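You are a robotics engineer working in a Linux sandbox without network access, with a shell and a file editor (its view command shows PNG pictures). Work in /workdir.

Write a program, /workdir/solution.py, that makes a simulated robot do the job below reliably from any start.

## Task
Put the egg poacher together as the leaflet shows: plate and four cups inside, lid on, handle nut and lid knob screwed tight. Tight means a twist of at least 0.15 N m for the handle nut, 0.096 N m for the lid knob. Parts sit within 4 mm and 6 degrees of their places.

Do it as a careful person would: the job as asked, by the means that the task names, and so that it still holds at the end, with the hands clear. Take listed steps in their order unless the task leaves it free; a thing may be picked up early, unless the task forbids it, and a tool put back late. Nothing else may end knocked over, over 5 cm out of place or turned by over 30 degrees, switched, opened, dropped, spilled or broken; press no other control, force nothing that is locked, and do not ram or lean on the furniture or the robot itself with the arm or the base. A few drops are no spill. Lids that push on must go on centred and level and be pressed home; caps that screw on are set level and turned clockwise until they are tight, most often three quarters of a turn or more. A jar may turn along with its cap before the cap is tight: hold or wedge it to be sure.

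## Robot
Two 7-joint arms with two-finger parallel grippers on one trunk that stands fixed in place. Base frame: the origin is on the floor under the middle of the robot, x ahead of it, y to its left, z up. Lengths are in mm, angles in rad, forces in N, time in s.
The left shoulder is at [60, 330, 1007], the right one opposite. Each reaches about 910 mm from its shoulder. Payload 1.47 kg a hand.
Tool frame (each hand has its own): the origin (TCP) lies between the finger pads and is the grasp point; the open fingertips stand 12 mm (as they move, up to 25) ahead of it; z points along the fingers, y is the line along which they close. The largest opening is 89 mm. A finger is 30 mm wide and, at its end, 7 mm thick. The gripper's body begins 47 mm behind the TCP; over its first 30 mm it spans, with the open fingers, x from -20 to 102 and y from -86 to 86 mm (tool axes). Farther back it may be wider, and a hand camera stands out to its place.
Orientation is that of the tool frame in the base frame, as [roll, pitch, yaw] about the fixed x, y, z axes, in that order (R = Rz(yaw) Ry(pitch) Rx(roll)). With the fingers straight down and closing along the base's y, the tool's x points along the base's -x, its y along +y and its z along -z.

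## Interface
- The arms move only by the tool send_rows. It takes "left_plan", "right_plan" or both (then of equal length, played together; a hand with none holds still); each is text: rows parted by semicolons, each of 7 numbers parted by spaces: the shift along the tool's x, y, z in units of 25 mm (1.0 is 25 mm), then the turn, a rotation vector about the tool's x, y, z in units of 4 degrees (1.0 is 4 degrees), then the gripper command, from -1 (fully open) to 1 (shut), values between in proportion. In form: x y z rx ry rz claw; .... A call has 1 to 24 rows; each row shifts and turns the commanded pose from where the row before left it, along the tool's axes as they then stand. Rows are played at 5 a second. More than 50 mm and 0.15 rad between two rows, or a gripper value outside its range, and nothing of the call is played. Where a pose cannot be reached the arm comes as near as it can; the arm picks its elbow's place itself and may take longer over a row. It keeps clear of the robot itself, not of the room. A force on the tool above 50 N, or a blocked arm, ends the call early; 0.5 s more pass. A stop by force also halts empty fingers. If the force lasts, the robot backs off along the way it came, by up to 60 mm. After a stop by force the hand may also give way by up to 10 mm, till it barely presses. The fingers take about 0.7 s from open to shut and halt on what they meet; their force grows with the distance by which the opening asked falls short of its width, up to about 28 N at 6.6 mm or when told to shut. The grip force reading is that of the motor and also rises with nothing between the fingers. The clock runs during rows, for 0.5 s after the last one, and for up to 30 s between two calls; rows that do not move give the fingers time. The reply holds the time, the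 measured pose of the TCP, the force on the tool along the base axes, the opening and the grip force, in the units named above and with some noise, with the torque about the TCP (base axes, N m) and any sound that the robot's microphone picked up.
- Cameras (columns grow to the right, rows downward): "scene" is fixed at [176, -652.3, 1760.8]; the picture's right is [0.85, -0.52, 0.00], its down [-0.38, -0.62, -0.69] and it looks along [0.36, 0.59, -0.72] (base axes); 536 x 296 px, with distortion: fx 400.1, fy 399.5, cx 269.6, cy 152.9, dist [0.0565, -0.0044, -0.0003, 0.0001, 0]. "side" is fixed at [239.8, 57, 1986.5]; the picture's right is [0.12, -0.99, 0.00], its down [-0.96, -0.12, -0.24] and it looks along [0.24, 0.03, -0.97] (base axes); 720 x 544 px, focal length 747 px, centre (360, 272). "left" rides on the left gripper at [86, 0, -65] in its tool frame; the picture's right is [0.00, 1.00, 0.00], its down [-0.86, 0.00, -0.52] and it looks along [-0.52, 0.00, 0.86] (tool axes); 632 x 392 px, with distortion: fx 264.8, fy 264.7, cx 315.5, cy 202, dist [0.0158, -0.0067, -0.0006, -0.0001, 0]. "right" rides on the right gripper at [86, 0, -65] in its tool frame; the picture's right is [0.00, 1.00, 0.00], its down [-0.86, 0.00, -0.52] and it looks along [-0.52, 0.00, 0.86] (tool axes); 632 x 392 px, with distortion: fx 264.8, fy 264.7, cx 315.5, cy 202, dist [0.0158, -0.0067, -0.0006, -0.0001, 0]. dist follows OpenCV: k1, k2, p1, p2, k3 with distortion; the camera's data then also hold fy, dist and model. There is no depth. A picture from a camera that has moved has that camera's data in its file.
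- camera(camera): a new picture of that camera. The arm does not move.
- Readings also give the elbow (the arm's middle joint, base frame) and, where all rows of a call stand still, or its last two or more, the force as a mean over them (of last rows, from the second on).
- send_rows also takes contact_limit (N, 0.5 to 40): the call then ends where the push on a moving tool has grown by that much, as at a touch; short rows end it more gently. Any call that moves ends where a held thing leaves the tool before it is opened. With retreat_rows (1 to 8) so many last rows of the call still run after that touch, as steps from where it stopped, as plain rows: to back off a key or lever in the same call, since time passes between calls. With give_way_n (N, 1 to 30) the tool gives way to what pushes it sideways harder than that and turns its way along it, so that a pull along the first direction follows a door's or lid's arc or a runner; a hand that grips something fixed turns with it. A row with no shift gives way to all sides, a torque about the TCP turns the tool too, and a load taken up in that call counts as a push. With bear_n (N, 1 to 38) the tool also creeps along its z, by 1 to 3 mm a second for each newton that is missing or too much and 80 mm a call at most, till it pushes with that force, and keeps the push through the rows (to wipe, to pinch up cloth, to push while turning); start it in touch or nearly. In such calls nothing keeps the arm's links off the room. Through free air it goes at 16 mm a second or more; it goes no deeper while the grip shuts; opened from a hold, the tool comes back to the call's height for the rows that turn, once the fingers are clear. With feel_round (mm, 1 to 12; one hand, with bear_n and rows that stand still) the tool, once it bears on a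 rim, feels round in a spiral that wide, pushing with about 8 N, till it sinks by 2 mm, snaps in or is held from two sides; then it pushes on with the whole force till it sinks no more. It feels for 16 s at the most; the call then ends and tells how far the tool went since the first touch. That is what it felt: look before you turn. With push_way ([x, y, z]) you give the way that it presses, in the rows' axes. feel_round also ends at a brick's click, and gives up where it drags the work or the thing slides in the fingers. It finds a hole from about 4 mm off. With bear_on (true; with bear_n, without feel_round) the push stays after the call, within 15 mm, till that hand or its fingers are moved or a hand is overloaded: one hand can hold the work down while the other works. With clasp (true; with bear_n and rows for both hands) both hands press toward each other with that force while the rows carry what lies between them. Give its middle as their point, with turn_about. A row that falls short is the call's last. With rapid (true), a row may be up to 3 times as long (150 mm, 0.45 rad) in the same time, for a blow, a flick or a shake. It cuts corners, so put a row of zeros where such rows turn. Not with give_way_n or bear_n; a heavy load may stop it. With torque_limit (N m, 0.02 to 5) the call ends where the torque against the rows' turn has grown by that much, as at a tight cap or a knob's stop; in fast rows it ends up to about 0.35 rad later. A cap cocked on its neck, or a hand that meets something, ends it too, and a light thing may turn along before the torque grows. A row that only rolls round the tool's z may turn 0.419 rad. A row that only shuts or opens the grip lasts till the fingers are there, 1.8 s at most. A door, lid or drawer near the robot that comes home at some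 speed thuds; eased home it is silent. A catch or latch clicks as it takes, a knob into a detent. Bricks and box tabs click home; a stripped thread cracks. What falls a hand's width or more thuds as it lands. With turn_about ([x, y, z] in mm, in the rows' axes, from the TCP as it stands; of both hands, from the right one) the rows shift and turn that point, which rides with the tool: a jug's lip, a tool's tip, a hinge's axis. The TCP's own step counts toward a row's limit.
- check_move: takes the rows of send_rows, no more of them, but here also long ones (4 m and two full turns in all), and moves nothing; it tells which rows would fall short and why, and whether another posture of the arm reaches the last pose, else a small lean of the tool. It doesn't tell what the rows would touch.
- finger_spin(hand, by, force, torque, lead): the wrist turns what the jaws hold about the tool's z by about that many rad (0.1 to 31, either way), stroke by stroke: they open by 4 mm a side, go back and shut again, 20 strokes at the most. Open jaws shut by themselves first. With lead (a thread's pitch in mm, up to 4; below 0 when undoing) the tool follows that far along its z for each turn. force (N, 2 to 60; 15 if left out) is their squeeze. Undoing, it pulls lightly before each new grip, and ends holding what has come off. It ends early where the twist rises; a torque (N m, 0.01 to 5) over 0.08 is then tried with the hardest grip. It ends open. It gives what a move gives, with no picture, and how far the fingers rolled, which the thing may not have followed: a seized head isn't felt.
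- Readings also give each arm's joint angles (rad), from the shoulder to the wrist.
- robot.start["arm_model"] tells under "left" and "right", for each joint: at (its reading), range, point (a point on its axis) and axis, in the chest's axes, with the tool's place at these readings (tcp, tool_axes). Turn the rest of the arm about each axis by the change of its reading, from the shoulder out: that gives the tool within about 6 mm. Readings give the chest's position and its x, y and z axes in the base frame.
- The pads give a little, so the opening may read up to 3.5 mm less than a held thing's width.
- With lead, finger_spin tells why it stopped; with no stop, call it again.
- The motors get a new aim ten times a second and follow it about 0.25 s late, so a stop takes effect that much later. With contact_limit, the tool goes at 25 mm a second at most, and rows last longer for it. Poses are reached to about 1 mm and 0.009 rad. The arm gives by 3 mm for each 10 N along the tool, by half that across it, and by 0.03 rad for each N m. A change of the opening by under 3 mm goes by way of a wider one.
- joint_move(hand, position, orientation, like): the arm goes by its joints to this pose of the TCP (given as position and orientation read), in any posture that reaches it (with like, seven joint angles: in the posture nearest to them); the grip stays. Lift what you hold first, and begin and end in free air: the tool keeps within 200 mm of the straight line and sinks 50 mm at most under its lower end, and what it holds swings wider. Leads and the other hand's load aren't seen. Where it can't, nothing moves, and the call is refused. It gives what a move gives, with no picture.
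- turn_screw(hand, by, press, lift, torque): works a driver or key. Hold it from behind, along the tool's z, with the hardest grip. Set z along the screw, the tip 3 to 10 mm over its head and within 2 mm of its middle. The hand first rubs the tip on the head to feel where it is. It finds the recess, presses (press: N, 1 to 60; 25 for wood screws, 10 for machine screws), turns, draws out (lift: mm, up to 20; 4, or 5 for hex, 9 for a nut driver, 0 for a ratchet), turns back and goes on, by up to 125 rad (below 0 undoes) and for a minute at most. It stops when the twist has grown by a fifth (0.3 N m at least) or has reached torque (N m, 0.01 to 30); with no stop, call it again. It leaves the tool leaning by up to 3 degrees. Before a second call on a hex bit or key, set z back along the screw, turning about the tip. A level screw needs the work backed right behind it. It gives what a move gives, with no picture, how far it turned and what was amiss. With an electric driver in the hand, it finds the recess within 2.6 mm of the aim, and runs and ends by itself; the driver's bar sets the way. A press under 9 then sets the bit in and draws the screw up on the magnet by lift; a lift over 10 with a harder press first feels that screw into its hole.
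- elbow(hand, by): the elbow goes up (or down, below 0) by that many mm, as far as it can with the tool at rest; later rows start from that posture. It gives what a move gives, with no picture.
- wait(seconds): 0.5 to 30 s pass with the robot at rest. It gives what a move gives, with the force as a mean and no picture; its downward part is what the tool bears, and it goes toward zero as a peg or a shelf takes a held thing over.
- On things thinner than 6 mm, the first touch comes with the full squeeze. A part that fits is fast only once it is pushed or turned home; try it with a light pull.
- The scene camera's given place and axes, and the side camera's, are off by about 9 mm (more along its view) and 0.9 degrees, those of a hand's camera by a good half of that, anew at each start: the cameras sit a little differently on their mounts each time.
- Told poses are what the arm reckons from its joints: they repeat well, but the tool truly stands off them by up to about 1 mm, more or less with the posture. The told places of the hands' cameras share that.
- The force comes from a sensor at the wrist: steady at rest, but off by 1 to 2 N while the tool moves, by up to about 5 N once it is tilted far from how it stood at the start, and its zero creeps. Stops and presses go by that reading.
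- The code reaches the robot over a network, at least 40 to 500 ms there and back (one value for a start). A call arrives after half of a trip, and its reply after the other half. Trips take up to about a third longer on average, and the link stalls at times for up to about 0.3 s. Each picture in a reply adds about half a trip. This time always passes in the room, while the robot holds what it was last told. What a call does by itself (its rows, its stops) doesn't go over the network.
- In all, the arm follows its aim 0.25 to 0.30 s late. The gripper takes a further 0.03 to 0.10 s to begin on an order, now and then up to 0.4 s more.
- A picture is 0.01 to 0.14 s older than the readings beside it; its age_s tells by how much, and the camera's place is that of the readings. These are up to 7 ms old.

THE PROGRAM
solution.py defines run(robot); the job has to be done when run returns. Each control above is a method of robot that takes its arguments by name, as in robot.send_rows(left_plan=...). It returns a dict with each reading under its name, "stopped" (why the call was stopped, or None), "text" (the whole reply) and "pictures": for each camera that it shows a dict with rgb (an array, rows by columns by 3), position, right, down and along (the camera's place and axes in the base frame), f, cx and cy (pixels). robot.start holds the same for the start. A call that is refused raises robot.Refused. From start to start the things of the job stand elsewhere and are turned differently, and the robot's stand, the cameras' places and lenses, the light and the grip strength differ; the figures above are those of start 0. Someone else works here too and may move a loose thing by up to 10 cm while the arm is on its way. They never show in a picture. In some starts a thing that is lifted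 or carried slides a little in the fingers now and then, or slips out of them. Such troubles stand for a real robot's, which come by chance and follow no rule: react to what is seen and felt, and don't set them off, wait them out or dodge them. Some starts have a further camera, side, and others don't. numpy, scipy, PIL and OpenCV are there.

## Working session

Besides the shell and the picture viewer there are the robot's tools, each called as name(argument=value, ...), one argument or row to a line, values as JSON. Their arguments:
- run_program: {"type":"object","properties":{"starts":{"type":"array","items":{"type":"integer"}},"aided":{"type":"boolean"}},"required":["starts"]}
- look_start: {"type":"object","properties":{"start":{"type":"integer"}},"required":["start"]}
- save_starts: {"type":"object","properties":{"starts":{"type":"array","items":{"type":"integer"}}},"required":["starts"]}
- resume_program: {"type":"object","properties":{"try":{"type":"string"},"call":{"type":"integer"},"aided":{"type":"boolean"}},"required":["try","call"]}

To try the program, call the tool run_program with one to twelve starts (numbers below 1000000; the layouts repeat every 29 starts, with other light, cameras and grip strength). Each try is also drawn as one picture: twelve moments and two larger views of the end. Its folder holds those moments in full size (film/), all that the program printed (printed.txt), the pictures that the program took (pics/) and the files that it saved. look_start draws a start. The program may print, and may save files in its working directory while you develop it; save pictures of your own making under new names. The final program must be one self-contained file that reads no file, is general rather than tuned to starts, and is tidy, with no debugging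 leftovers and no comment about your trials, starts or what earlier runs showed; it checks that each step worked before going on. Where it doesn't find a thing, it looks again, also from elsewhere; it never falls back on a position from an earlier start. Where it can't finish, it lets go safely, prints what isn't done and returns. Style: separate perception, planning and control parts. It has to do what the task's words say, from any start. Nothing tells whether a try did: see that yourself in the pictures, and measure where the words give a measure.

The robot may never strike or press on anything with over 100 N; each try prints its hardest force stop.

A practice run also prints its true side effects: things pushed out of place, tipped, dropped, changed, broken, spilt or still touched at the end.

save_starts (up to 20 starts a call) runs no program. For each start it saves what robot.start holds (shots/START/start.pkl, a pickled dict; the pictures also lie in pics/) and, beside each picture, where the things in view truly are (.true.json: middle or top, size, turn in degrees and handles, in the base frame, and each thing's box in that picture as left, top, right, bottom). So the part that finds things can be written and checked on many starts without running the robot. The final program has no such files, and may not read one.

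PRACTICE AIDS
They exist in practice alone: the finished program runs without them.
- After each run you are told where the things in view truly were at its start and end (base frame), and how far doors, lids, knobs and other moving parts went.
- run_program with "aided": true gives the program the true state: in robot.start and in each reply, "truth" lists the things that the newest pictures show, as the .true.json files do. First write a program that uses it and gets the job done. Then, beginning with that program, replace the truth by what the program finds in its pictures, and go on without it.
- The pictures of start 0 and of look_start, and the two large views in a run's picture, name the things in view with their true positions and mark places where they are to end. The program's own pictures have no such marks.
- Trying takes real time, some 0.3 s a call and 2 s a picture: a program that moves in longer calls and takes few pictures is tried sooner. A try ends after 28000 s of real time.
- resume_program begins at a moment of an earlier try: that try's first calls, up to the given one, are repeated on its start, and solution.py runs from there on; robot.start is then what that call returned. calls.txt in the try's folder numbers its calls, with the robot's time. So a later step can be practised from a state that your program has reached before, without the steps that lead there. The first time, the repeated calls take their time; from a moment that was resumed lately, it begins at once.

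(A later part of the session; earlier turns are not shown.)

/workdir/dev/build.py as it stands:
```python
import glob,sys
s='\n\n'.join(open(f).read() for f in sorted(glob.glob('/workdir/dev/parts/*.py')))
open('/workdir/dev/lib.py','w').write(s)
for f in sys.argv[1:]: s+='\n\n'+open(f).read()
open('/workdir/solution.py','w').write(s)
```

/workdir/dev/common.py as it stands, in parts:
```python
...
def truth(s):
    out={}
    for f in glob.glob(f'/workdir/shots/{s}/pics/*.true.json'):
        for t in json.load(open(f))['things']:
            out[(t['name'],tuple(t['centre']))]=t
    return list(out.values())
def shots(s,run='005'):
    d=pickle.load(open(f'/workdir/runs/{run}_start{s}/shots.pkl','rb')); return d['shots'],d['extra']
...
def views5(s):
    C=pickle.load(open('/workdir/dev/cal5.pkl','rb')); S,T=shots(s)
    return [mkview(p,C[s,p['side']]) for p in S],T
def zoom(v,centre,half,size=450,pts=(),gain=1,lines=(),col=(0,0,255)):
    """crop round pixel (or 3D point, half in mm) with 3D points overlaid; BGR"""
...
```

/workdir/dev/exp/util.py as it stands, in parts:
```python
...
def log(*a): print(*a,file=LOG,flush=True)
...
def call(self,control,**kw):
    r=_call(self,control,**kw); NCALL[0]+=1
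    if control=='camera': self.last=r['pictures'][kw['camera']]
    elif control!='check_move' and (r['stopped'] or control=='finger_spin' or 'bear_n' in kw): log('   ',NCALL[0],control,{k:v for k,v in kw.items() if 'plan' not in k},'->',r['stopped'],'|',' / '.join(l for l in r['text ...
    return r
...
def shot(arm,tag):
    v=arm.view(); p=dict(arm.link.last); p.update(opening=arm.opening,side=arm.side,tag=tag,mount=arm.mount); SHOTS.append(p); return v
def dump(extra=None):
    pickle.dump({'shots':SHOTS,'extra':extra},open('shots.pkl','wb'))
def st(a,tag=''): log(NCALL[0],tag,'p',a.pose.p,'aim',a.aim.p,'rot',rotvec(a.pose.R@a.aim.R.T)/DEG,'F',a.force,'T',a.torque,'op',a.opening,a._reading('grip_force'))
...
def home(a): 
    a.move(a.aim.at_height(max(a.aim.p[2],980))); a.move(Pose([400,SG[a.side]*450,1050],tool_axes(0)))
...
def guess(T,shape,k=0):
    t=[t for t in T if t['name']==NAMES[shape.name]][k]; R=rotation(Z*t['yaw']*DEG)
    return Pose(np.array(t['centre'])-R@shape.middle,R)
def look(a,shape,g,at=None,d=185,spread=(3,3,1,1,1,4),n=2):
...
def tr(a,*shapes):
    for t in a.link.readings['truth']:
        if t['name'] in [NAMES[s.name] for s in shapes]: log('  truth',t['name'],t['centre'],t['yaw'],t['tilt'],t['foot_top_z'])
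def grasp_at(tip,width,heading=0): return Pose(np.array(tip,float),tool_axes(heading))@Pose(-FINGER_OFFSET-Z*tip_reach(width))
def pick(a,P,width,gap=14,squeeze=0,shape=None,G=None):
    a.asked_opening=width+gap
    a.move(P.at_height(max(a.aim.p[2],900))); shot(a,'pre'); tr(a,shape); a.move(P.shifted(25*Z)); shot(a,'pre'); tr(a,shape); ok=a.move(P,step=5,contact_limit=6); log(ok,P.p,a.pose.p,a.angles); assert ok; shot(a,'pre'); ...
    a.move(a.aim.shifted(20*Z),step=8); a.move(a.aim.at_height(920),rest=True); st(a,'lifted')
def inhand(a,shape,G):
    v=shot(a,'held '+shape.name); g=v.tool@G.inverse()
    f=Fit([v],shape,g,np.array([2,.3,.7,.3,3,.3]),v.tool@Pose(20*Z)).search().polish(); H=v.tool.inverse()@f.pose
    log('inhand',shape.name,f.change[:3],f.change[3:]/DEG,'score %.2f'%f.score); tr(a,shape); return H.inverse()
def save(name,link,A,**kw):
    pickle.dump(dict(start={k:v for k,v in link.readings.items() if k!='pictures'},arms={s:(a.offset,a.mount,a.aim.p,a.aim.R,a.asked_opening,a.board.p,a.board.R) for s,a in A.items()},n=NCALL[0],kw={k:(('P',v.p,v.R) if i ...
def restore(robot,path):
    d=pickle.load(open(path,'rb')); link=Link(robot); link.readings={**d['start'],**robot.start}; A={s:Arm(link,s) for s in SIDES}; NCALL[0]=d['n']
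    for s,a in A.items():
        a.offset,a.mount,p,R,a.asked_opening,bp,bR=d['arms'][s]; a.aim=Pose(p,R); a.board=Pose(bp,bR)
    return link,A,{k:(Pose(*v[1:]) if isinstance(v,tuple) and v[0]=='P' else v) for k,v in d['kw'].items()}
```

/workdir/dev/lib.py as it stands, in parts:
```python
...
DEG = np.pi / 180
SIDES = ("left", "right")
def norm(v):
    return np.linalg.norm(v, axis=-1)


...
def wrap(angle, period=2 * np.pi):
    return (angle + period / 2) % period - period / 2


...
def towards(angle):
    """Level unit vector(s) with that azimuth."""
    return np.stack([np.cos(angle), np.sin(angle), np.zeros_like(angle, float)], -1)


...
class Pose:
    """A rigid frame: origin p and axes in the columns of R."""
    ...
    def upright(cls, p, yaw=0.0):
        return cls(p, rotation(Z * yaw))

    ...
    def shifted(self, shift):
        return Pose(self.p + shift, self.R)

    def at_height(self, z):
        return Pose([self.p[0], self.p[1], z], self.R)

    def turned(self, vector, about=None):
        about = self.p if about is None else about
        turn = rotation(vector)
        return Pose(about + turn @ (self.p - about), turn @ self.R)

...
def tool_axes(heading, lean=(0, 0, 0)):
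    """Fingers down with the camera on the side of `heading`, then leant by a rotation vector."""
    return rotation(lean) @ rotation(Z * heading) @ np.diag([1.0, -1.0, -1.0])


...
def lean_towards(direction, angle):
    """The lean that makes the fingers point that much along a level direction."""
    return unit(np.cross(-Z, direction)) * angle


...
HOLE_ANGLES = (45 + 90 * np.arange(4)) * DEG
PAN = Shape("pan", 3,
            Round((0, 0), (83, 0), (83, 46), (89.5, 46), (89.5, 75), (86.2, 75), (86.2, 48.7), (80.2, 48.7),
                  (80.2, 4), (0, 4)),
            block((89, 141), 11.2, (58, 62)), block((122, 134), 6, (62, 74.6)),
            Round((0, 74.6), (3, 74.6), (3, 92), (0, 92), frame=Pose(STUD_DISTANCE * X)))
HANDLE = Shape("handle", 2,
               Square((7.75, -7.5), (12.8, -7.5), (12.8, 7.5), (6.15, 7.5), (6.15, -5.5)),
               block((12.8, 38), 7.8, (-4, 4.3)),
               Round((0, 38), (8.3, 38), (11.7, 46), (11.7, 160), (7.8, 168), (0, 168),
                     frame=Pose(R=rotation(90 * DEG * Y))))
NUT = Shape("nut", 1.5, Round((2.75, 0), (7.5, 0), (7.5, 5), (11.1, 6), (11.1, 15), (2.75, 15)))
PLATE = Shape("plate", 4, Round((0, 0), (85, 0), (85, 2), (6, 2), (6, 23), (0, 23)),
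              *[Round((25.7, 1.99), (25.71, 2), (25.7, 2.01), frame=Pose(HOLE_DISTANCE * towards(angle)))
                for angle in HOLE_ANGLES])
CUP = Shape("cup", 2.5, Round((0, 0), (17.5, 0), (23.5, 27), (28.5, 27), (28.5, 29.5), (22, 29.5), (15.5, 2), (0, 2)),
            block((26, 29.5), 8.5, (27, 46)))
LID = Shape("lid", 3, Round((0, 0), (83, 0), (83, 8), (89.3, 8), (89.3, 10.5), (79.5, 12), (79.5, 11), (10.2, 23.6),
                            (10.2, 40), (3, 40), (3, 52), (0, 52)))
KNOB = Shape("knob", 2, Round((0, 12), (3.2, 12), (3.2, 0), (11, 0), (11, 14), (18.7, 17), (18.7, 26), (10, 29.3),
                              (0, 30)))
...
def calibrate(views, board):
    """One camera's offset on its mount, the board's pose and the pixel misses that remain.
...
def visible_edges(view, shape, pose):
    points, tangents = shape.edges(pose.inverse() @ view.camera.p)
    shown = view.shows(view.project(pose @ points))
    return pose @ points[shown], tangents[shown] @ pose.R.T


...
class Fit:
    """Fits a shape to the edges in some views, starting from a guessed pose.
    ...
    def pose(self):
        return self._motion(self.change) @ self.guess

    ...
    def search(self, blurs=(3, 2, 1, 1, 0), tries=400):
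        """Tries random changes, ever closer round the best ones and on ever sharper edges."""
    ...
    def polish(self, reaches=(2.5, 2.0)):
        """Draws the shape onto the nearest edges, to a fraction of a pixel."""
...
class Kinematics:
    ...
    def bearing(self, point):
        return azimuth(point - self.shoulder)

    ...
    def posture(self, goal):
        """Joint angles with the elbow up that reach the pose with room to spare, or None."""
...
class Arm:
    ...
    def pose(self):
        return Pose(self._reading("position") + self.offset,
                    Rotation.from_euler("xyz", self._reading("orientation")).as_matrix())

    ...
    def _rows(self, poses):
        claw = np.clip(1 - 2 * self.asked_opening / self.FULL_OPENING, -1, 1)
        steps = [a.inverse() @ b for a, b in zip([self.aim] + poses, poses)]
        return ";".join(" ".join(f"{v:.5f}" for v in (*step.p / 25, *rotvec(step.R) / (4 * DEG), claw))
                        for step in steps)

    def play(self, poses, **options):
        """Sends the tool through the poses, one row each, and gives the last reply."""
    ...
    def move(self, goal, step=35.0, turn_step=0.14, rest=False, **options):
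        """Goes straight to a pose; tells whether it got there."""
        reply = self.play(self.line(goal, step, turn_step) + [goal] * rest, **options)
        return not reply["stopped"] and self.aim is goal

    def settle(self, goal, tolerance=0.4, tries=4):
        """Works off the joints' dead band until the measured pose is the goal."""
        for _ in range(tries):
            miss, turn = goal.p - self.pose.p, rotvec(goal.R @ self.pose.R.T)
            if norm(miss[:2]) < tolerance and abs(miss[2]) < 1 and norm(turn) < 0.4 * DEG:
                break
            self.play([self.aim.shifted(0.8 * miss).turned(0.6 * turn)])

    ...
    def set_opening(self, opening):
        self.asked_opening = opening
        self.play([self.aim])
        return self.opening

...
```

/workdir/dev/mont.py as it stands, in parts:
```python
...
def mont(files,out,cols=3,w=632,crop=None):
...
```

```bash
cd /workdir/dev
cat > exp/e5.py <<'EOF'
def spin(a,**kw):
    r=a.link.call('finger_spin',hand=a.side,**kw); a.aim=a.pose; a.asked_opening=a.opening; st(a,'spin'); return r
def run(robot):
    link,A,K=restore(robot,'/workdir/runs/012_start3/s5.pkl'); T=K['T']; a=A['right']; b=A['left']
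    a.move(a.aim.shifted(-60*Z),step=10,rest=True)
    spin(a,by=12.0,lead=1.0,torque=0.25); shot(a,'x'); tr(a,HANDLE,PAN,NUT)
    a.set_opening(0); st(a,'regrip')
    for k in range(8):
        a.play([a.aim.turned(-1.5*DEG*Z)]); st(a,'turn')
    shot(a,'x'); tr(a,HANDLE,PAN,NUT)
    a.set_opening(40); a.move(a.aim.shifted(60*Z),step=15); home(a)
    pan=look(b,PAN,K['pan'],at=(20,0,70),d=220,spread=(3,3,1,0,0,3),n=3)
    p=look(b,PLATE,guess(T,PLATE),d=220)
    G=grasp_at((0,0,4),12,90*DEG); pick(b,p@G,12,shape=PLATE); G2=inhand(b,PLATE,G)
    goal=pan@Pose(48.7*Z)@G2; log('goal',goal.p)
    b.move(goal.at_height(920)); b.move(goal.shifted(35*Z)); b.settle(goal.shifted(35*Z)); inhand(b,PLATE,G)
    b.move(b.aim.shifted(-40*Z),step=2,contact_limit=4); st(b,'down'); shot(b,'x'); tr(b,PLATE,PAN); b.set_opening(30); b.move(b.aim.at_height(920),step=15); home(b)
    p=look(a,PLATE,pan@Pose(48.7*Z),d=220)
    a.play([a.aim]); save('s6',link,A,T=T,pan=pan,p=p)
    cups=[t for t in T if t['name']=='egg cup']
    for k,t in enumerate(cups):
        if t['tilt']: continue
        g=Pose(np.array(t['centre'])-23*Z); c=look(a,CUP,g,spread=(3,3,1,0,0,0))
        G=grasp_at((0,0,24),57,0); pick(a,c@G,57,shape=CUP,squeeze=52); G2=inhand(a,CUP,G)
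        ang=HOLE_ANGLES[k]+p.yaw; ang+=np.pi*(abs(wrap(ang-a.chain.bearing(p.p)))>90*DEG)
        goal=Pose.upright(p@(49*towards(HOLE_ANGLES[k])-25*Z),ang)@G; log('goal',goal.p)
        a.move(goal.at_height(920)); a.move(goal.shifted(35*Z)); a.settle(goal.shifted(35*Z)); inhand(a,CUP,G)
        a.move(a.aim.shifted(-40*Z),step=2,contact_limit=3); st(a,'down'); shot(a,'x'); a.set_opening(63); a.move(a.aim.at_height(920),step=15); shot(a,'x'); tr(a,PLATE,PAN,CUP)
    home(a)
    l=look(b,LID,guess(T,LID),d=220,spread=(3,3,1,0,0,0))
    G=grasp_at((0,0,26),20.4,90*DEG); pick(b,l@G,20.4,shape=LID); G2=inhand(b,LID,G)
    goal=pan@Pose(67*Z)@G; log('goal',goal.p)
    b.move(goal.at_height(920)); b.move(goal.shifted(18*Z)); b.settle(goal.shifted(18*Z)); inhand(b,LID,G)
    b.move(b.aim.shifted(-25*Z),step=2,contact_limit=8); st(b,'down'); shot(b,'x'); tr(b,LID,PAN); b.set_opening(40); b.move(b.aim.at_height(940),step=15)
    l=look(b,LID,pan@Pose(67*Z),d=220,spread=(3,3,1,0,0,0)); b.move(b.aim.at_height(960))
    n=look(b,KNOB,guess(T,KNOB),spread=(3,3,1,0,0,0))
    b.play([b.aim]); save('s7',link,A,T=T,pan=pan,l=l,n=n)
    G=grasp_at((0,0,14),37,0); pick(b,Pose(n.p)@G,37,shape=KNOB); G2=inhand(b,KNOB,G)
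    goal=Pose(l.p+52*Z)@G; log('goal',goal.p); b.move(b.aim.at_height(960))
    b.move(goal.at_height(960)); b.move(goal.shifted(6*Z),step=15); b.settle(goal.shifted(6*Z)); inhand(b,KNOB,G)
    b.move(b.aim.shifted(-25*Z),step=1.5,contact_limit=3); st(b,'down'); shot(b,'x'); tr(b,KNOB,LID,PAN)
    for k in range(3):
        r=spin(b,by=20.0,lead=1.0,torque=0.15); shot(b,'x'); tr(b,KNOB,LID,PAN)
        if r['stopped']: break
    b.play([b.aim]); save('s8',link,A,T=T,pan=pan,l=l,n=n)
_run=run
def run(robot):
    try: _run(robot)
    finally: dump()
EOF
python3 build.py exp/util.py exp/e5.py
```

```text
(no output)
```

resume_program(
  try="012_start3",
  call=147,
  aided=true,
)

```text
start 3: the program ran to its end; ended at 827 s after 205 calls; force stops 0; side effects: none; picture: runs/013_start3/film.png
truly, at the start (base frame, mm): pan handle middle [500.0, -257.0, 770.0], turned -90.0 degrees; cup plate middle [540.0, 198.0, 761.0], turned -90.0 degrees; egg cup middle [424.0, -16.0, 767.0], turned 91.0 degrees; egg cup middle [595.0, -416.0, 763.0], turned -169.0 degrees; egg cup middle [614.0, -296.0, 773.0], turned 56.0 degrees; egg cup middle [410.0, -235.0, 763.0], turned -133.0 degrees; poacher lid middle [649.0, 352.0, 776.0], turned -90.0 degrees; handle nut middle [727.0, 62.0, 757.0], turned 109.0 degrees; lid knob middle [672.0, 196.0, 765.0], turned -99.0 degrees; poacher pan middle [595.0, -21.0, 796.0], turned -90.0 degrees; blue prep board middle [595.0, 30.0, 751.0], turned -90.0 degrees
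truly, at the end (base frame, mm): pan handle middle [571.0, -198.0, 820.0], turned -102.0 degrees; cup plate middle [616.0, 2.0, 811.0], turned -95.0 degrees; egg cup middle [423.0, -16.0, 767.0], turned 90.0 degrees; egg cup middle [652.0, 33.0, 800.0], turned -129.0 degrees; egg cup middle [584.0, 40.0, 800.0], turned 7.0 degrees; egg cup middle [577.0, -29.0, 800.0], turned -94.0 degrees; poacher lid middle [614.0, 3.0, 844.0], turned -20.0 degrees; handle nut middle [588.0, -123.0, 835.0], turned 171.0 degrees; lid knob middle [614.0, 3.0, 873.0], turned -22.0 degrees; poacher pan middle [609.0, -23.0, 796.0], turned -102.0 degrees; blue prep board middle [595.0, 30.0, 751.0], turned -90.0 degrees; poacher leaflet middle [877.0, -8.0, 873.0], turned -90.0 degrees
```

```bash
cd /workdir; d=$(ls -d runs/* | tail -1); echo $d; wc $d/log.txt; cut -c1-330 $d/log.txt | sed 's/aim \[[^]]*\]//' | grep -v -e ' at p' -e settled -e '^True' -e 'egg cup' -e send_rows | uniq
```

```text
runs/013_start3
  204  3448 18717 runs/013_start3/log.txt
    149 finger_spin {'hand': 'right', 'by': 12.0, 'lead': 1.0, 'torque': 0.25} -> the twist at the wrist rose to the torque asked for | time: 358.2 / fingers rolled: 2.67 / strokes: 3 / stopped: the twist at the wrist rose to the torque asked for
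149 spin p [ 590.15 -125.46  860.46]  rot [0. 0. 0.] F [-0.1 -0.4 -0.1] T [ 0.06 -0.01 -0.01] op 34.3 0.2
  truth pan handle [584.0, -202.0, 820.0] -95.0 0 [808.0, 832.0]
  truth handle nut [591.0, -125.0, 835.0] -180.0 0 [828.0, 843.0]
  truth poacher pan [600.0, -24.0, 796.0] -95.0 0 [750.0, 842.0]
151 regrip p [ 590.24 -125.7   860.43]  rot [0. 0. 0.] F [ 0.4 -0.4 -0.1] T [ 0.06 -0.03  0.01] op 22.4 26.2
152 turn p [ 589.84 -125.5   860.43]  rot [0.   0.06 0.7 ] F [-0.6 -0.6 -0.1] T [ 0.08 -0.05  0.27] op 22.4 26.7
153 turn p [ 589.14 -125.4   860.33]  rot [0.01 0.11 0.77] F [-0.8 -0.2  0. ] T [0.06 0.03 0.25] op 22.4 27.2
154 turn p [ 588.84 -125.3   860.33]  rot [-0.04  0.23  1.01] F [-2.8  0.9  0.1] T [ 0.08 -0.07  0.28] op 22.4 27.2
155 turn p [ 589.44 -125.4   860.23]  rot [0.04 0.34 0.67] F [-3.5  0.2  0.3] T [0.06 0.02 0.28] op 22.4 26.8
156 turn p [ 589.44 -125.4   860.23]  rot [0.04 0.28 0.8 ] F [-1.9  1.  -0.2] T [0.06 0.03 0.23] op 22.4 26.6
157 turn p [ 589.14 -125.5   860.23]  rot [0.13 0.1  0.81] F [-2.3  1.7  0.7] T [0.12 0.01 0.21] op 22.4 26.7
158 turn p [ 589.24 -125.5   860.23]  rot [0.13 0.09 0.82] F [-3.5  0.1  0.8] T [0.08 0.06 0.27] op 22.9 26.4
159 turn p [ 588.94 -125.3   860.23]  rot [0.16 0.2  0.49] F [-2.9  0.6  0.3] T [0.09 0.   0.29] op 22.9 26.9
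  truth pan handle [574.0, -200.0, 820.0] -102.0 0 [808.0, 832.0]
  truth handle nut [589.0, -124.0, 835.0] 172.0 0 [828.0, 843.0]
  truth poacher pan [610.0, -25.0, 796.0] -102.0 0 [750.0, 842.0]
look pan [615.67   2.18 750.6 ] yaw -94.4 z [ 0. -0.] score 0.55 d [20.42 -2.08  0.2 ]
look plate [539.48 199.71 748.36] yaw -89.9 z [-0.12  0.13] score 0.75 d [-0.52  1.71 -1.14]
  truth cup plate [540.0, 198.0, 761.0] -90.0 0 [750.0, 773.0]
185 shut p [539.77 200.73 778.08]  rot [ 0.12 -0.17  0.33] F [ 0.1 -0.6  0. ] T [ 0.1  -0.1  -0.03] op 14.1 27.1
187 lifted p [539.67 200.23 918.88]  rot [ 0.12 -0.17  0.33] F [ 0.1 -0.3 -1. ] T [0.05 0.02 0.  ] op 14.1 27.0
inhand plate [-0.18  0.03 -1.04] [ 0.04 -0.3   0.15] score 0.61
  truth cup plate [540.0, 199.0, 903.0] -90.0 0 [891.0, 914.0]
goal [615.78   2.62 827.72]
inhand plate [-0.24  0.02 -1.2 ] [-0.04 -0.14  0.26] score 0.51
  truth cup plate [616.0, 1.0, 846.0] -95.0 0 [835.0, 858.0]
194 down p [616.36   2.12 827.9 ]  rot [0. 0. 0.] F [ 0.2 -0.5 -0.5] T [0.07 0.02 0.  ] op 14.1 26.7
  truth cup plate [616.0, 1.0, 811.0] -95.0 0 [800.0, 823.0]
  truth poacher pan [610.0, -25.0, 796.0] -102.0 0 [750.0, 842.0]
look plate [616.27  -0.85 798.64] yaw -95.1 z [1.17 0.04] score 0.34 d [ 0.6  -3.03 -0.66]
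SAVED s6 204
look cup [ 595.   -416.24  740.31] yaw 0.0 z [-0.  0.] score 0.38 d [-0.   -0.24  0.31]
217 shut p [ 595.55 -415.85  786.34]  rot [0.1  0.03 0.25] F [-0.1 -0.4  2.5] T [0.05 0.03 0.  ] op 58.1 16.4
219 lifted p [ 595.05 -415.35  920.64]  rot [0.21 0.03 0.25] F [ 0.  -0.4 -0.2] T [ 0.08  0.   -0.01] op 58.1 15.1
inhand cup [1.32 0.03 0.33] [-0.01 -0.31  0.01] score 0.33
goal [653.1   30.84 818.43]
inhand cup [1.33 0.03 0.33] [ 0.02 -0.6   0.02] score 0.34
228 down p [652.92  31.18 824.82]  rot [0. 0. 0.] F [ 0.3 -0.2  0.9] T [0.06 0.05 0.  ] op 58.1 16.2
  truth cup plate [616.0, 1.0, 811.0] -95.0 0 [800.0, 823.0]
  truth poacher pan [610.0, -25.0, 796.0] -102.0 0 [750.0, 842.0]
look cup [ 614.25 -296.45  750.09] yaw -0.0 z [-0. -0.] score 0.37 d [ 0.25 -0.45  0.09]
245 shut p [ 614.59 -296.08  795.64]  rot [-0.2   0.32 -0.08] F [ 0.5 -0.2  0.5] T [0.05 0.08 0.  ] op 57.2 15.9
247 lifted p [ 614.99 -295.38  920.74]  rot [-0.2   0.32 -0.08] F [ 0.6 -0.1  0.1] T [ 0.03  0.08 -0.01] op 57.2 16.1
inhand cup [ 0.14 -0.01  0.18] [ 0.02 -1.14  0.  ] score 0.31
goal [584.66  36.99 819.83]
inhand cup [0.27 0.02 0.02] [ 0.02 -0.8   0.02] score 0.29
252 down p [584.61  36.62 825.02]  rot [0. 0. 0.] F [1.  0.  0.7] T [0.06 0.06 0.  ] op 57.2 16.2
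  truth cup plate [617.0, 1.0, 811.0] -95.0 0 [800.0, 823.0]
  truth poacher pan [610.0, -25.0, 796.0] -102.0 0 [750.0, 842.0]
look cup [ 409.91 -235.34  739.9 ] yaw -0.0 z [-0.  0.] score 0.34 d [-0.09 -0.34 -0.1 ]
268 shut p [ 410.3  -235.01  786.31]  rot [-0.15 -0.24 -0.  ] F [ 0.  -0.6  2.7] T [0.05 0.12 0.  ] op 58.1 16.0
270 lifted p [ 410.1  -235.31  920.21]  rot [-0.15 -0.24 -0.  ] F [ 0.7 -0.4 -0.2] T [ 0.06  0.09 -0.01] op 58.1 15.4
inhand cup [ 1.1  -0.08  0.2 ] [ 0.09 -1.38 -0.02] score 0.26
goal [577.9  -31.98 820.01]
inhand cup [ 1.38 -0.03  0.1 ] [ 0.11 -1.05  0.01] score 0.30
279 down p [577.59 -32.4  824.54]  rot [0. 0. 0.] F [ 0.8 -0.5  0.5] T [0.11 0.1  0.  ] op 58.1 16.2
  truth cup plate [616.0, 1.0, 811.0] -95.0 0 [800.0, 823.0]
  truth poacher pan [610.0, -25.0, 796.0] -102.0 0 [750.0, 842.0]
look lid [650.16 353.81 753.32] yaw -90.0 z [0. 0.] score 0.37 d [1.16 1.81 3.32]
  truth poacher lid [649.0, 352.0, 776.0] -90.0 0 [750.0, 802.0]
300 shut p [649.94 353.94 804.8 ]  rot [ 0.24 -0.11 -0.1 ] F [ 0.5 -1.5  1. ] T [-0.01  0.03 -0.01] op 22.0 27.2
302 lifted p [649.64 354.44 920.1 ]  rot [ 0.24 -0.4  -0.1 ] F [ 0.2 -0.2 -2.9] T [0.05 0.04 0.  ] op 22.0 27.1
inhand lid [ 2.02 -0.08  1.03] [ 0.15 -0.9   0.  ] score 0.39
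  truth poacher lid [648.0, 353.0, 891.0] -90.0 0 [865.0, 918.0]
goal [615.7    2.58 869.06]
inhand lid [ 1.37 -0.    0.7 ] [-0.06  0.72  0.  ] score 0.43
  truth poacher lid [615.0, 1.0, 858.0] -94.0 0 [831.0, 885.0]
311 down p [616.19   2.39 872.45]  rot [0. 0. 0.] F [ 0.  -0.4 -2.3] T [ 0.07 -0.03  0.  ] op 22.0 26.7
  truth poacher lid [615.0, 1.0, 844.0] -94.0 0 [818.0, 870.0]
  truth poacher pan [610.0, -25.0, 796.0] -102.0 0 [750.0, 842.0]
look lid [616.88   2.63 820.85] yaw -94.4 z [ 0. -0.] score 0.37 d [1.21 0.45 3.25]
look knob [672.09 197.75 749.94] yaw -99.0 z [0. 0.] score 0.53 d [ 0.07  1.67 -0.18]
SAVED s7 324
  truth lid knob [672.0, 196.0, 765.0] -99.0 0 [750.0, 780.0]
334 shut p [672.06 198.76 788.21]  rot [ 0.07 -0.15  0.2 ] F [ 0.1 -0.5  0. ] T [0.07 0.01 0.  ] op 37.2 27.0
336 lifted p [671.66 198.56 919.81]  rot [ 0.07 -0.15  0.2 ] F [ 0.4 -0.5 -0.4] T [0.09 0.06 0.  ] op 37.2 27.2
inhand knob [ 0.18 -0.05 -0.37] [ 0.01 -1.48  0.  ] score 0.44
  truth lid knob [672.0, 197.0, 897.0] -100.0 0 [882.0, 912.0]
goal [616.88   3.03 911.36]
inhand knob [ 0.07 -0.06 -0.29] [ 0.01 -1.97  0.  ] score 0.37
  truth lid knob [617.0, 1.0, 894.0] -100.0 0 [879.0, 909.0]
344 down p [616.5    2.66 899.29]  rot [0. 0. 0.] F [ 0.4 -0.4 -1.5] T [-0.05  0.01  0.02] op 37.2 26.5
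  truth poacher lid [616.0, 1.0, 844.0] -94.0 0 [818.0, 871.0]
  truth lid knob [616.0, 1.0, 876.0] -100.0 0 [861.0, 891.0]
  truth poacher pan [610.0, -25.0, 796.0] -102.0 0 [750.0, 842.0]
    346 finger_spin {'hand': 'left', 'by': 20.0, 'lead': 1.0, 'torque': 0.15} -> None | time: 689.3 / fingers rolled: 18.85 / strokes: 7
346 spin p [617.78   3.94 897.18]  rot [0. 0. 0.] F [ 0.2 -0.5 -0.2] T [0.06 0.03 0.  ] op 55.2 0.1
  truth poacher lid [616.0, 2.0, 844.0] -158.0 0 [818.0, 870.0]
  truth lid knob [616.0, 2.0, 873.0] -99.0 0 [858.0, 888.0]
  truth poacher pan [610.0, -25.0, 796.0] -102.0 0 [750.0, 842.0]
    348 finger_spin {'hand': 'left', 'by': 20.0, 'lead': 1.0, 'torque': 0.15} -> None | time: 753.1 / fingers rolled: 16.057 / strokes: 6
348 spin p [615.04   3.87 899.87]  rot [0. 0. 0.] F [ 0.  -0.2 -0.5] T [0.03 0.   0.01] op 55.2 0.1
  truth poacher lid [615.0, 3.0, 844.0] 66.0 0 [818.0, 870.0]
  truth lid knob [615.0, 3.0, 873.0] 61.0 0 [858.0, 888.0]
  truth poacher pan [610.0, -24.0, 796.0] -102.0 0 [750.0, 842.0]
    350 finger_spin {'hand': 'left', 'by': 20.0, 'lead': 1.0, 'torque': 0.15} -> None | time: 826.1 / fingers rolled: 14.015 / strokes: 7
350 spin p [614.7    4.41 901.14]  rot [0. 0. 0.] F [ 0.  -0.4 -0.4] T [0.07 0.   0.01] op 55.7 0.1
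  truth poacher lid [614.0, 3.0, 844.0] -20.0 0 [818.0, 870.0]
  truth lid knob [614.0, 3.0, 873.0] -22.0 0 [858.0, 888.0]
  truth poacher pan [609.0, -23.0, 796.0] -102.0 0 [750.0, 842.0]
SAVED s8 352
```

```bash
cd /workdir/dev
cat > exp/e6.py <<'EOF'
def run(robot):
    link,A,K=restore(robot,'/workdir/runs/013_start3/s8.pkl'); T=K['T']; a=A['right']; b=A['left']
    b.move(b.aim.shifted(-4*Z)); b.set_opening(0)
    def rel():
        shot(b,'x'); y={t['name']:t['yaw'] for t in link.readings['truth']}; return y['lid knob']-y['poacher lid'],y['poacher lid']
    for press in (10,25):
        b.play([b.aim]*8,bear_n=press); log('press',press,b.force,b.torque,rel())
        for k in range(16):
            g=b.aim.turned(-4*DEG*Z); b.play([g]*8,bear_n=press); log(k,'%.1f'%(b.pose.yaw/DEG),b.force,b.torque,rel())
            if b.torque[2]>.2: break
        for k in range(5):
            g=b.aim.turned(8*DEG*Z); b.play([g]*8,bear_n=press); log('back','%.1f'%(b.pose.yaw/DEG),b.force,b.torque,rel())
    b.play([b.aim]*8,bear_n=12)
    for k in range(3):
        r=b.play([b.aim.turned(-2*DEG*Z*(i+1)) for i in range(24)],bear_n=12,torque_limit=.15); log('tl','%.1f'%(b.pose.yaw/DEG),b.force,b.torque,rel(),r['stopped'])
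        if r['stopped']: break
    log([k for k in r],r['text'][-900:])
    b.set_opening(55); home(b)
    c=np.array([480,0,1020.])
    for ha,hb in ((90,-90),(0,-90),(0,0)):
        P=Pose(c-Y*25,tool_axes(ha*DEG,lean_towards(Y,90*DEG))); Q=Pose(c+Y*125,tool_axes(hb*DEG,lean_towards(-Y,90*DEG)))
        a.asked_opening=22; b.asked_opening=50
        log(a.chain.posture(P),b.chain.posture(Q)); log(b.move(Q),a.move(P),a.angles,b.angles)
        r=link.call('check_move',left_plan=b._rows([b.aim@Pose(Z*(50+4*i)) for i in range(20)])); log(r['text'][:300])
EOF
python3 build.py exp/util.py exp/e6.py; python3 - <<'EOF'
from lib import *; from common import *
for s in S5:
    S,T=shots(s); V,_=views5(s); o=''
    for side in SIDES:
        D=np.array([v.tool.p-p['tool'][0] for v,p in zip(V,S) if v.side==side]); b=[np.array(t['centre']) for t in T if 'board' in t['name']][0]
        m,B,_=calibrate([v for v in V if v.side==side and v.tag=='cal'],Pose(b))
        o+=f' | off {D[:5].mean(0)} {D[5:].mean(0)} err {(B.p-b)[:2]}'
    print(s,o)
print([(s,t['centre'],t['size']) for s in range(29) for t in truth(s) if 'leaf' in t['name']][:3])
for s in S5:
    S,T=shots(s); print([np.array(t['centre'])-[u for u in T if 'board' in u['name']][0]['centre'] for t in T if 'leaf' in t['name'] or 'napk' in t['name']],[(t['size'],t['yaw'],t['tilt']) for t in T if 'leaf' in t['name']])
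EOF
```

```text
1  | off [ 1.69 -0.12 -0.02] [ 1.73 -0.27  0.  ] err [0.46 1.61] | off [-0.38  0.44  0.25] [-0.14  0.46  0.29] err [0.94 1.32]
2  | off [-2.03  0.29  0.11] [-1.94  0.2   0.12] err [-2.04 -0.07] | off [ 0.7  -0.29  0.25] [ 0.88 -0.3   0.5 ] err [1.09 1.42]
3  | off [ 0.61  1.52 -0.1 ] [0.59 1.43 0.05] err [-0.01  1.03] | off [-0.04 -0.32  0.18] [-0.1  -0.45  0.26] err [ 0.35 -0.65]
4  | off [-1.09  0.63 -0.14] [-1.23  0.67  0.12] err [-1.15  0.68] | off [ 0.48 -0.3  -0.  ] [ 0.46 -0.29  0.25] err [1.09 0.47]
18  | off [ 1.62 -0.14 -0.05] [ 1.54 -0.16 -0.02] err [0.5  0.09] | off [-0.53 -0.09 -0.34] [-0.31  0.15  0.25] err [-0.21  0.57]
19  | off [0.6  1.27 0.03] [0.52 1.6  0.01] err [1.03 1.82] | off [-0.16 -0.29  0.28] [-0.17 -0.16  0.24] err [-0.56  1.24]
20  | off [-0.94  1.06  0.07] [-0.88  1.05  0.11] err [-0.4   0.67] | off [ 0.33 -0.71  0.19] [ 0.35 -0.67  0.38] err [ 0.68 -0.44]
25  | off [-0.07  1.48 -0.12] [0.05 1.47 0.25] err [-0.18  1.39] | off [-0.4  -0.82  0.26] [-0.14 -0.57  0.4 ] err [ 1.26 -1.21]
26  | off [-1.47 -0.67 -0.09] [-1.49 -0.92  0.05] err [-2.34  0.3 ] | off [0.81 0.17 0.28] [ 0.8  -0.02  0.24] err [1.28 0.19]
28  | off [ 0.95 -1.75  0.01] [ 0.93 -1.84  0.07] err [ 0.38 -1.7 ] | off [-0.06  0.8   0.27] [-0.02  0.72  0.49] err [-0.32  1.42]
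[(12, [925.0, -70.0, 873.0], [420.0, 193.0, 265.0]), (21, [863.0, -81.0, 873.0], [420.0, 193.0, 265.0])]
[] []
[] []
[] []
[] []
[] []
[] []
[] []
[array([280.,   0., 122.])] [([420.0, 193.0, 265.0], -90.0, 0)]
[] []
[] []
```

resume_program(
  try="013_start3",
  call=352,
  aided=true,
)

```text
start 3: the program ran to its end; ended at 928 s after 71 calls; force stops 0; side effects: none; picture: runs/014_start3/film.png
truly, at the start (base frame, mm): pan handle middle [500.0, -257.0, 770.0], turned -90.0 degrees; cup plate middle [540.0, 198.0, 761.0], turned -90.0 degrees; egg cup middle [424.0, -16.0, 767.0], turned 91.0 degrees; egg cup middle [595.0, -416.0, 763.0], turned -169.0 degrees; egg cup middle [614.0, -296.0, 773.0], turned 56.0 degrees; egg cup middle [410.0, -235.0, 763.0], turned -133.0 degrees; poacher lid middle [649.0, 352.0, 776.0], turned -90.0 degrees; handle nut middle [727.0, 62.0, 757.0], turned 109.0 degrees; lid knob middle [672.0, 196.0, 765.0], turned -99.0 degrees; poacher pan middle [595.0, -21.0, 796.0], turned -90.0 degrees; blue prep board middle [595.0, 30.0, 751.0], turned -90.0 degrees
truly, at the end (base frame, mm): pan handle middle [572.0, -199.0, 820.0], turned -103.0 degrees; cup plate middle [617.0, 1.0, 811.0], turned -95.0 degrees; egg cup middle [423.0, -16.0, 767.0], turned 90.0 degrees; egg cup middle [654.0, 32.0, 800.0], turned -129.0 degrees; egg cup middle [585.0, 39.0, 800.0], turned 7.0 degrees; egg cup middle [578.0, -30.0, 800.0], turned -94.0 degrees; poacher lid middle [617.0, 1.0, 844.0], turned -32.0 degrees; handle nut middle [589.0, -124.0, 835.0], turned 171.0 degrees; lid knob middle [617.0, 1.0, 873.0], turned -28.0 degrees; poacher pan middle [611.0, -24.0, 796.0], turned -102.0 degrees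; blue prep board middle [595.0, 30.0, 751.0], turned -90.0 degrees; poacher leaflet middle [877.0, -8.0, 873.0], turned -90.0 degrees
```

```bash
cd /workdir; d=$(ls -d runs/* | tail -1); echo $d; cut -c1-400 $d/log.txt | grep -v 'send_rows.*None | time: [0-9.]* / left joints allow[^/]*$' | grep -v '^right_'
```

```text
runs/014_start3
press 10 [-1.6  0.6  9.5] [0.06 0.14 0.01] (-2.0, -20.0)
0 -47.5 [0.3 0.3 9.1] [-0.05  0.15  0.17] (-4.0, -21.0)
1 -51.6 [-1.8  0.6 11.2] [-0.02  0.18  0.18] (-5.0, -24.0)
2 -55.7 [-1.3  0.1  9.4] [-0.05  0.11  0.15] (-5.0, -28.0)
3 -59.4 [-0.3  0.4 10.6] [-0.05  0.2   0.21] (-5.0, -32.0)
back -52.5 [0.5 0.3 9.5] [ 0.    0.16 -0.15] (2.0, -32.0)
back -44.2 [ 0.1  0.5 10.4] [-0.03  0.17 -0.11] (10.0, -32.0)
back -36.2 [ 0.3  0.7 10.3] [-0.03  0.14 -0.05] (18.0, -32.0)
back -28.0 [ 0.2  0.5 10.1] [0.  0.1 0. ] (26.0, -32.0)
back -20.0 [-0.1  0.  10.3] [ 0.01  0.16 -0.02] (34.0, -32.0)
press 25 [-6.2  3.6 24.2] [0.18 0.18 0.02] (34.0, -32.0)
0 -23.7 [-5.9  4.  24.3] [0.12 0.19 0.01] (31.0, -32.0)
1 -27.8 [-6.6  4.3 25.5] [0.16 0.15 0.03] (26.0, -32.0)
2 -31.9 [-6.9  3.8 25.4] [0.12 0.19 0.03] (22.0, -32.0)
3 -35.9 [-5.8  3.6 24.4] [0.12 0.15 0.05] (18.0, -32.0)
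4 -39.6 [-6.5  4.  25.8] [0.13 0.15 0.07] (15.0, -32.0)
5 -43.8 [-5.   2.5 25. ] [0.13 0.14 0.1 ] (11.0, -32.0)
6 -47.7 [-4.8  2.6 25.2] [0.13 0.18 0.13] (7.0, -32.0)
7 -51.4 [-5.   2.4 25. ] [0.11 0.16 0.14] (3.0, -32.0)
8 -55.6 [-4.8  2.4 25.2] [0.1  0.18 0.17] (-1.0, -32.0)
9 -59.7 [-4.2  2.  24. ] [0.06 0.09 0.18] (-5.0, -32.0)
10 -63.4 [-4.5  2.5 25.3] [0.09 0.14 0.23] (-5.0, -32.0)
back -56.5 [-4.8  2.2 25.1] [ 0.16  0.11 -0.14] (2.0, -32.0)
back -48.3 [-3.6  3.1 25. ] [ 0.15  0.14 -0.11] (10.0, -32.0)
back -40.0 [-3.8  2.7 24.5] [ 0.16  0.14 -0.02] (18.0, -32.0)
back -31.9 [-2.6  1.3 24.6] [ 0.09  0.09 -0.02] (26.0, -32.0)
back -24.0 [-2.6  1.5 24.8] [ 0.09  0.07 -0.01] (34.0, -32.0)
    410 send_rows {'bear_n': 12, 'torque_limit': 0.15} -> stopped in row 16 (left hand): the torque grew by the amount asked; the commanded pose is now the measured one | time: 903.4 / left joints allow a turn about the tool's z of: [2.967, -3.665] / stopped in row 16 (left hand): the torque grew by the amount asked; the commanded pose is now the measured one
tl -53.9 [-0.3  0.2  0.5] [ 0.03 -0.02 -0.03] (4.0, -32.0) stopped in row 16 (left hand): the torque grew by the amount asked; the commanded pose is now the measured one
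['stopped', 'text', 'time', 'left_position', 'left_orientation', 'left_ft_force', 'left_wrist_torque', 'left_opening', 'left_grip_force', 'left_joint angles', 'left_elbow', 'right_position', 'right_orientation', 'right_ft_force', 'right_wrist_torque', 'right_opening', 'right_grip_force', 'right_joint angles', 'right_elbow', "left joints allow a turn about the tool's z of", 'chest position', 'chest
left_position: [618.0, 0.1, 893.5]
left_orientation: [3.138, -0.044, -0.941]
left_ft_force: [-0.3, 0.2, 0.5]
left_wrist_torque: [0.03, -0.02, -0.03]
left_opening: 37.6
left_grip_force: 25.9
left_joint angles: [0.375, 0.66, 0.215, 1.349, -0.124, 1.108, -0.344]
left_elbow: [260.1, 239.2, 1207.0]
left joints allow a turn about the tool's z of: [2.967, -3.665]
chest position: [0.0, -0.0, 1006.9]
chest axes: [[1.0, 0.0, 0.0], [0.0, 1.0, 0.0], [0.0, 0.0, 1.0]]
stopped in row 16 (left hand): the torque grew by the amount asked; the commanded pose is now the measured one
[ 0.19  0.15 -0.03  2.29  1.69  1.47 -2.44] [-0.09  0.14 -0.02  2.3   1.49  1.65 -2.44]
True True [ 1.99 -1.26 -1.52  2.37  0.7   0.41 -2.06] [ 0.29  0.15 -0.41  2.3   1.52  1.69 -2.44]
every row is in reach
[ 0.17  0.15 -0.01  2.29  1.69  1.47 -0.87] [-0.09  0.14 -0.02  2.3   1.49  1.65 -2.44]
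True True [ 1.99 -0.95 -1.58  2.32  1.12  0.64 -0.74] [ 0.29  0.15 -0.41  2.3   1.52  1.69 -2.44]
every row is in reach
[ 0.17  0.15 -0.01  2.29  1.69  1.47 -0.87] [-0.1   0.14 -0.01  2.3   1.49  1.64 -0.87]
True True [ 1.99 -0.95 -1.58  2.32  1.11  0.64 -0.75] [ 0.27  0.15 -0.39  2.3   1.52  1.69 -0.88]
every row is in reach
```

```bash
cd /workdir/dev
cat > t_ov.py <<'EOF'
import sys
from lib import *; from common import *; from mont import mont
ims=[]
for s,names in ((19,('poacher lid','egg cup','lid knob')),(28,('poacher lid','cup plate','handle nut'))):
    V,T=views5(s)
    for n in names:
        sh={'poacher lid':LID,'egg cup':CUP,'lid knob':KNOB,'cup plate':PLATE,'handle nut':NUT}[n]
        t=[t for t in T if t['name']==n][0]; c=np.array(t['centre']); vs=[v for v in V if not isinstance(v.tag,str) and v.tag[0]==n and norm(v.tag[1]-c)<1]
        g=Pose([c[0],c[1],t['foot_top_z'][0]]); k=5*(t['tilt']>0)
        if k: g=Pose(c-sh.middle)
        f=max((Fit(vs,sh,g.turned(Z*y*DEG),np.array([2,2,k/3,k,k,10.])).search().polish() for y in (range(0,360,30) if sh is CUP else [0])),key=lambda f:f.score); print(n,t['tilt'],f.score,f.pose.p-g.p)
        for pts in ((),visible_edges(vs[0],sh,f.pose)[0]): ims.append(zoom(vs[0],c,sh.span*.42,400,pts=pts,gain=1.5))
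mont(ims,'/tmp/m.png',4,400)
EOF
python3 build.py; python3 t_ov.py
```

```text
poacher lid 0 0.41799313 [ 0.69  2.21 -0.  ]
egg cup 0 0.38929477 [-0.51 -0.4   0.  ]
lid knob 0 0.48115036 [0.39 1.76 0.  ]
poacher lid 0 0.38238606 [ 1.39 -1.47 -0.  ]
cup plate 5 0.39352098 [ 1.66 -1.76 -0.59]
handle nut 0 0.61836934 [-0.21  0.96 -0.  ]
```

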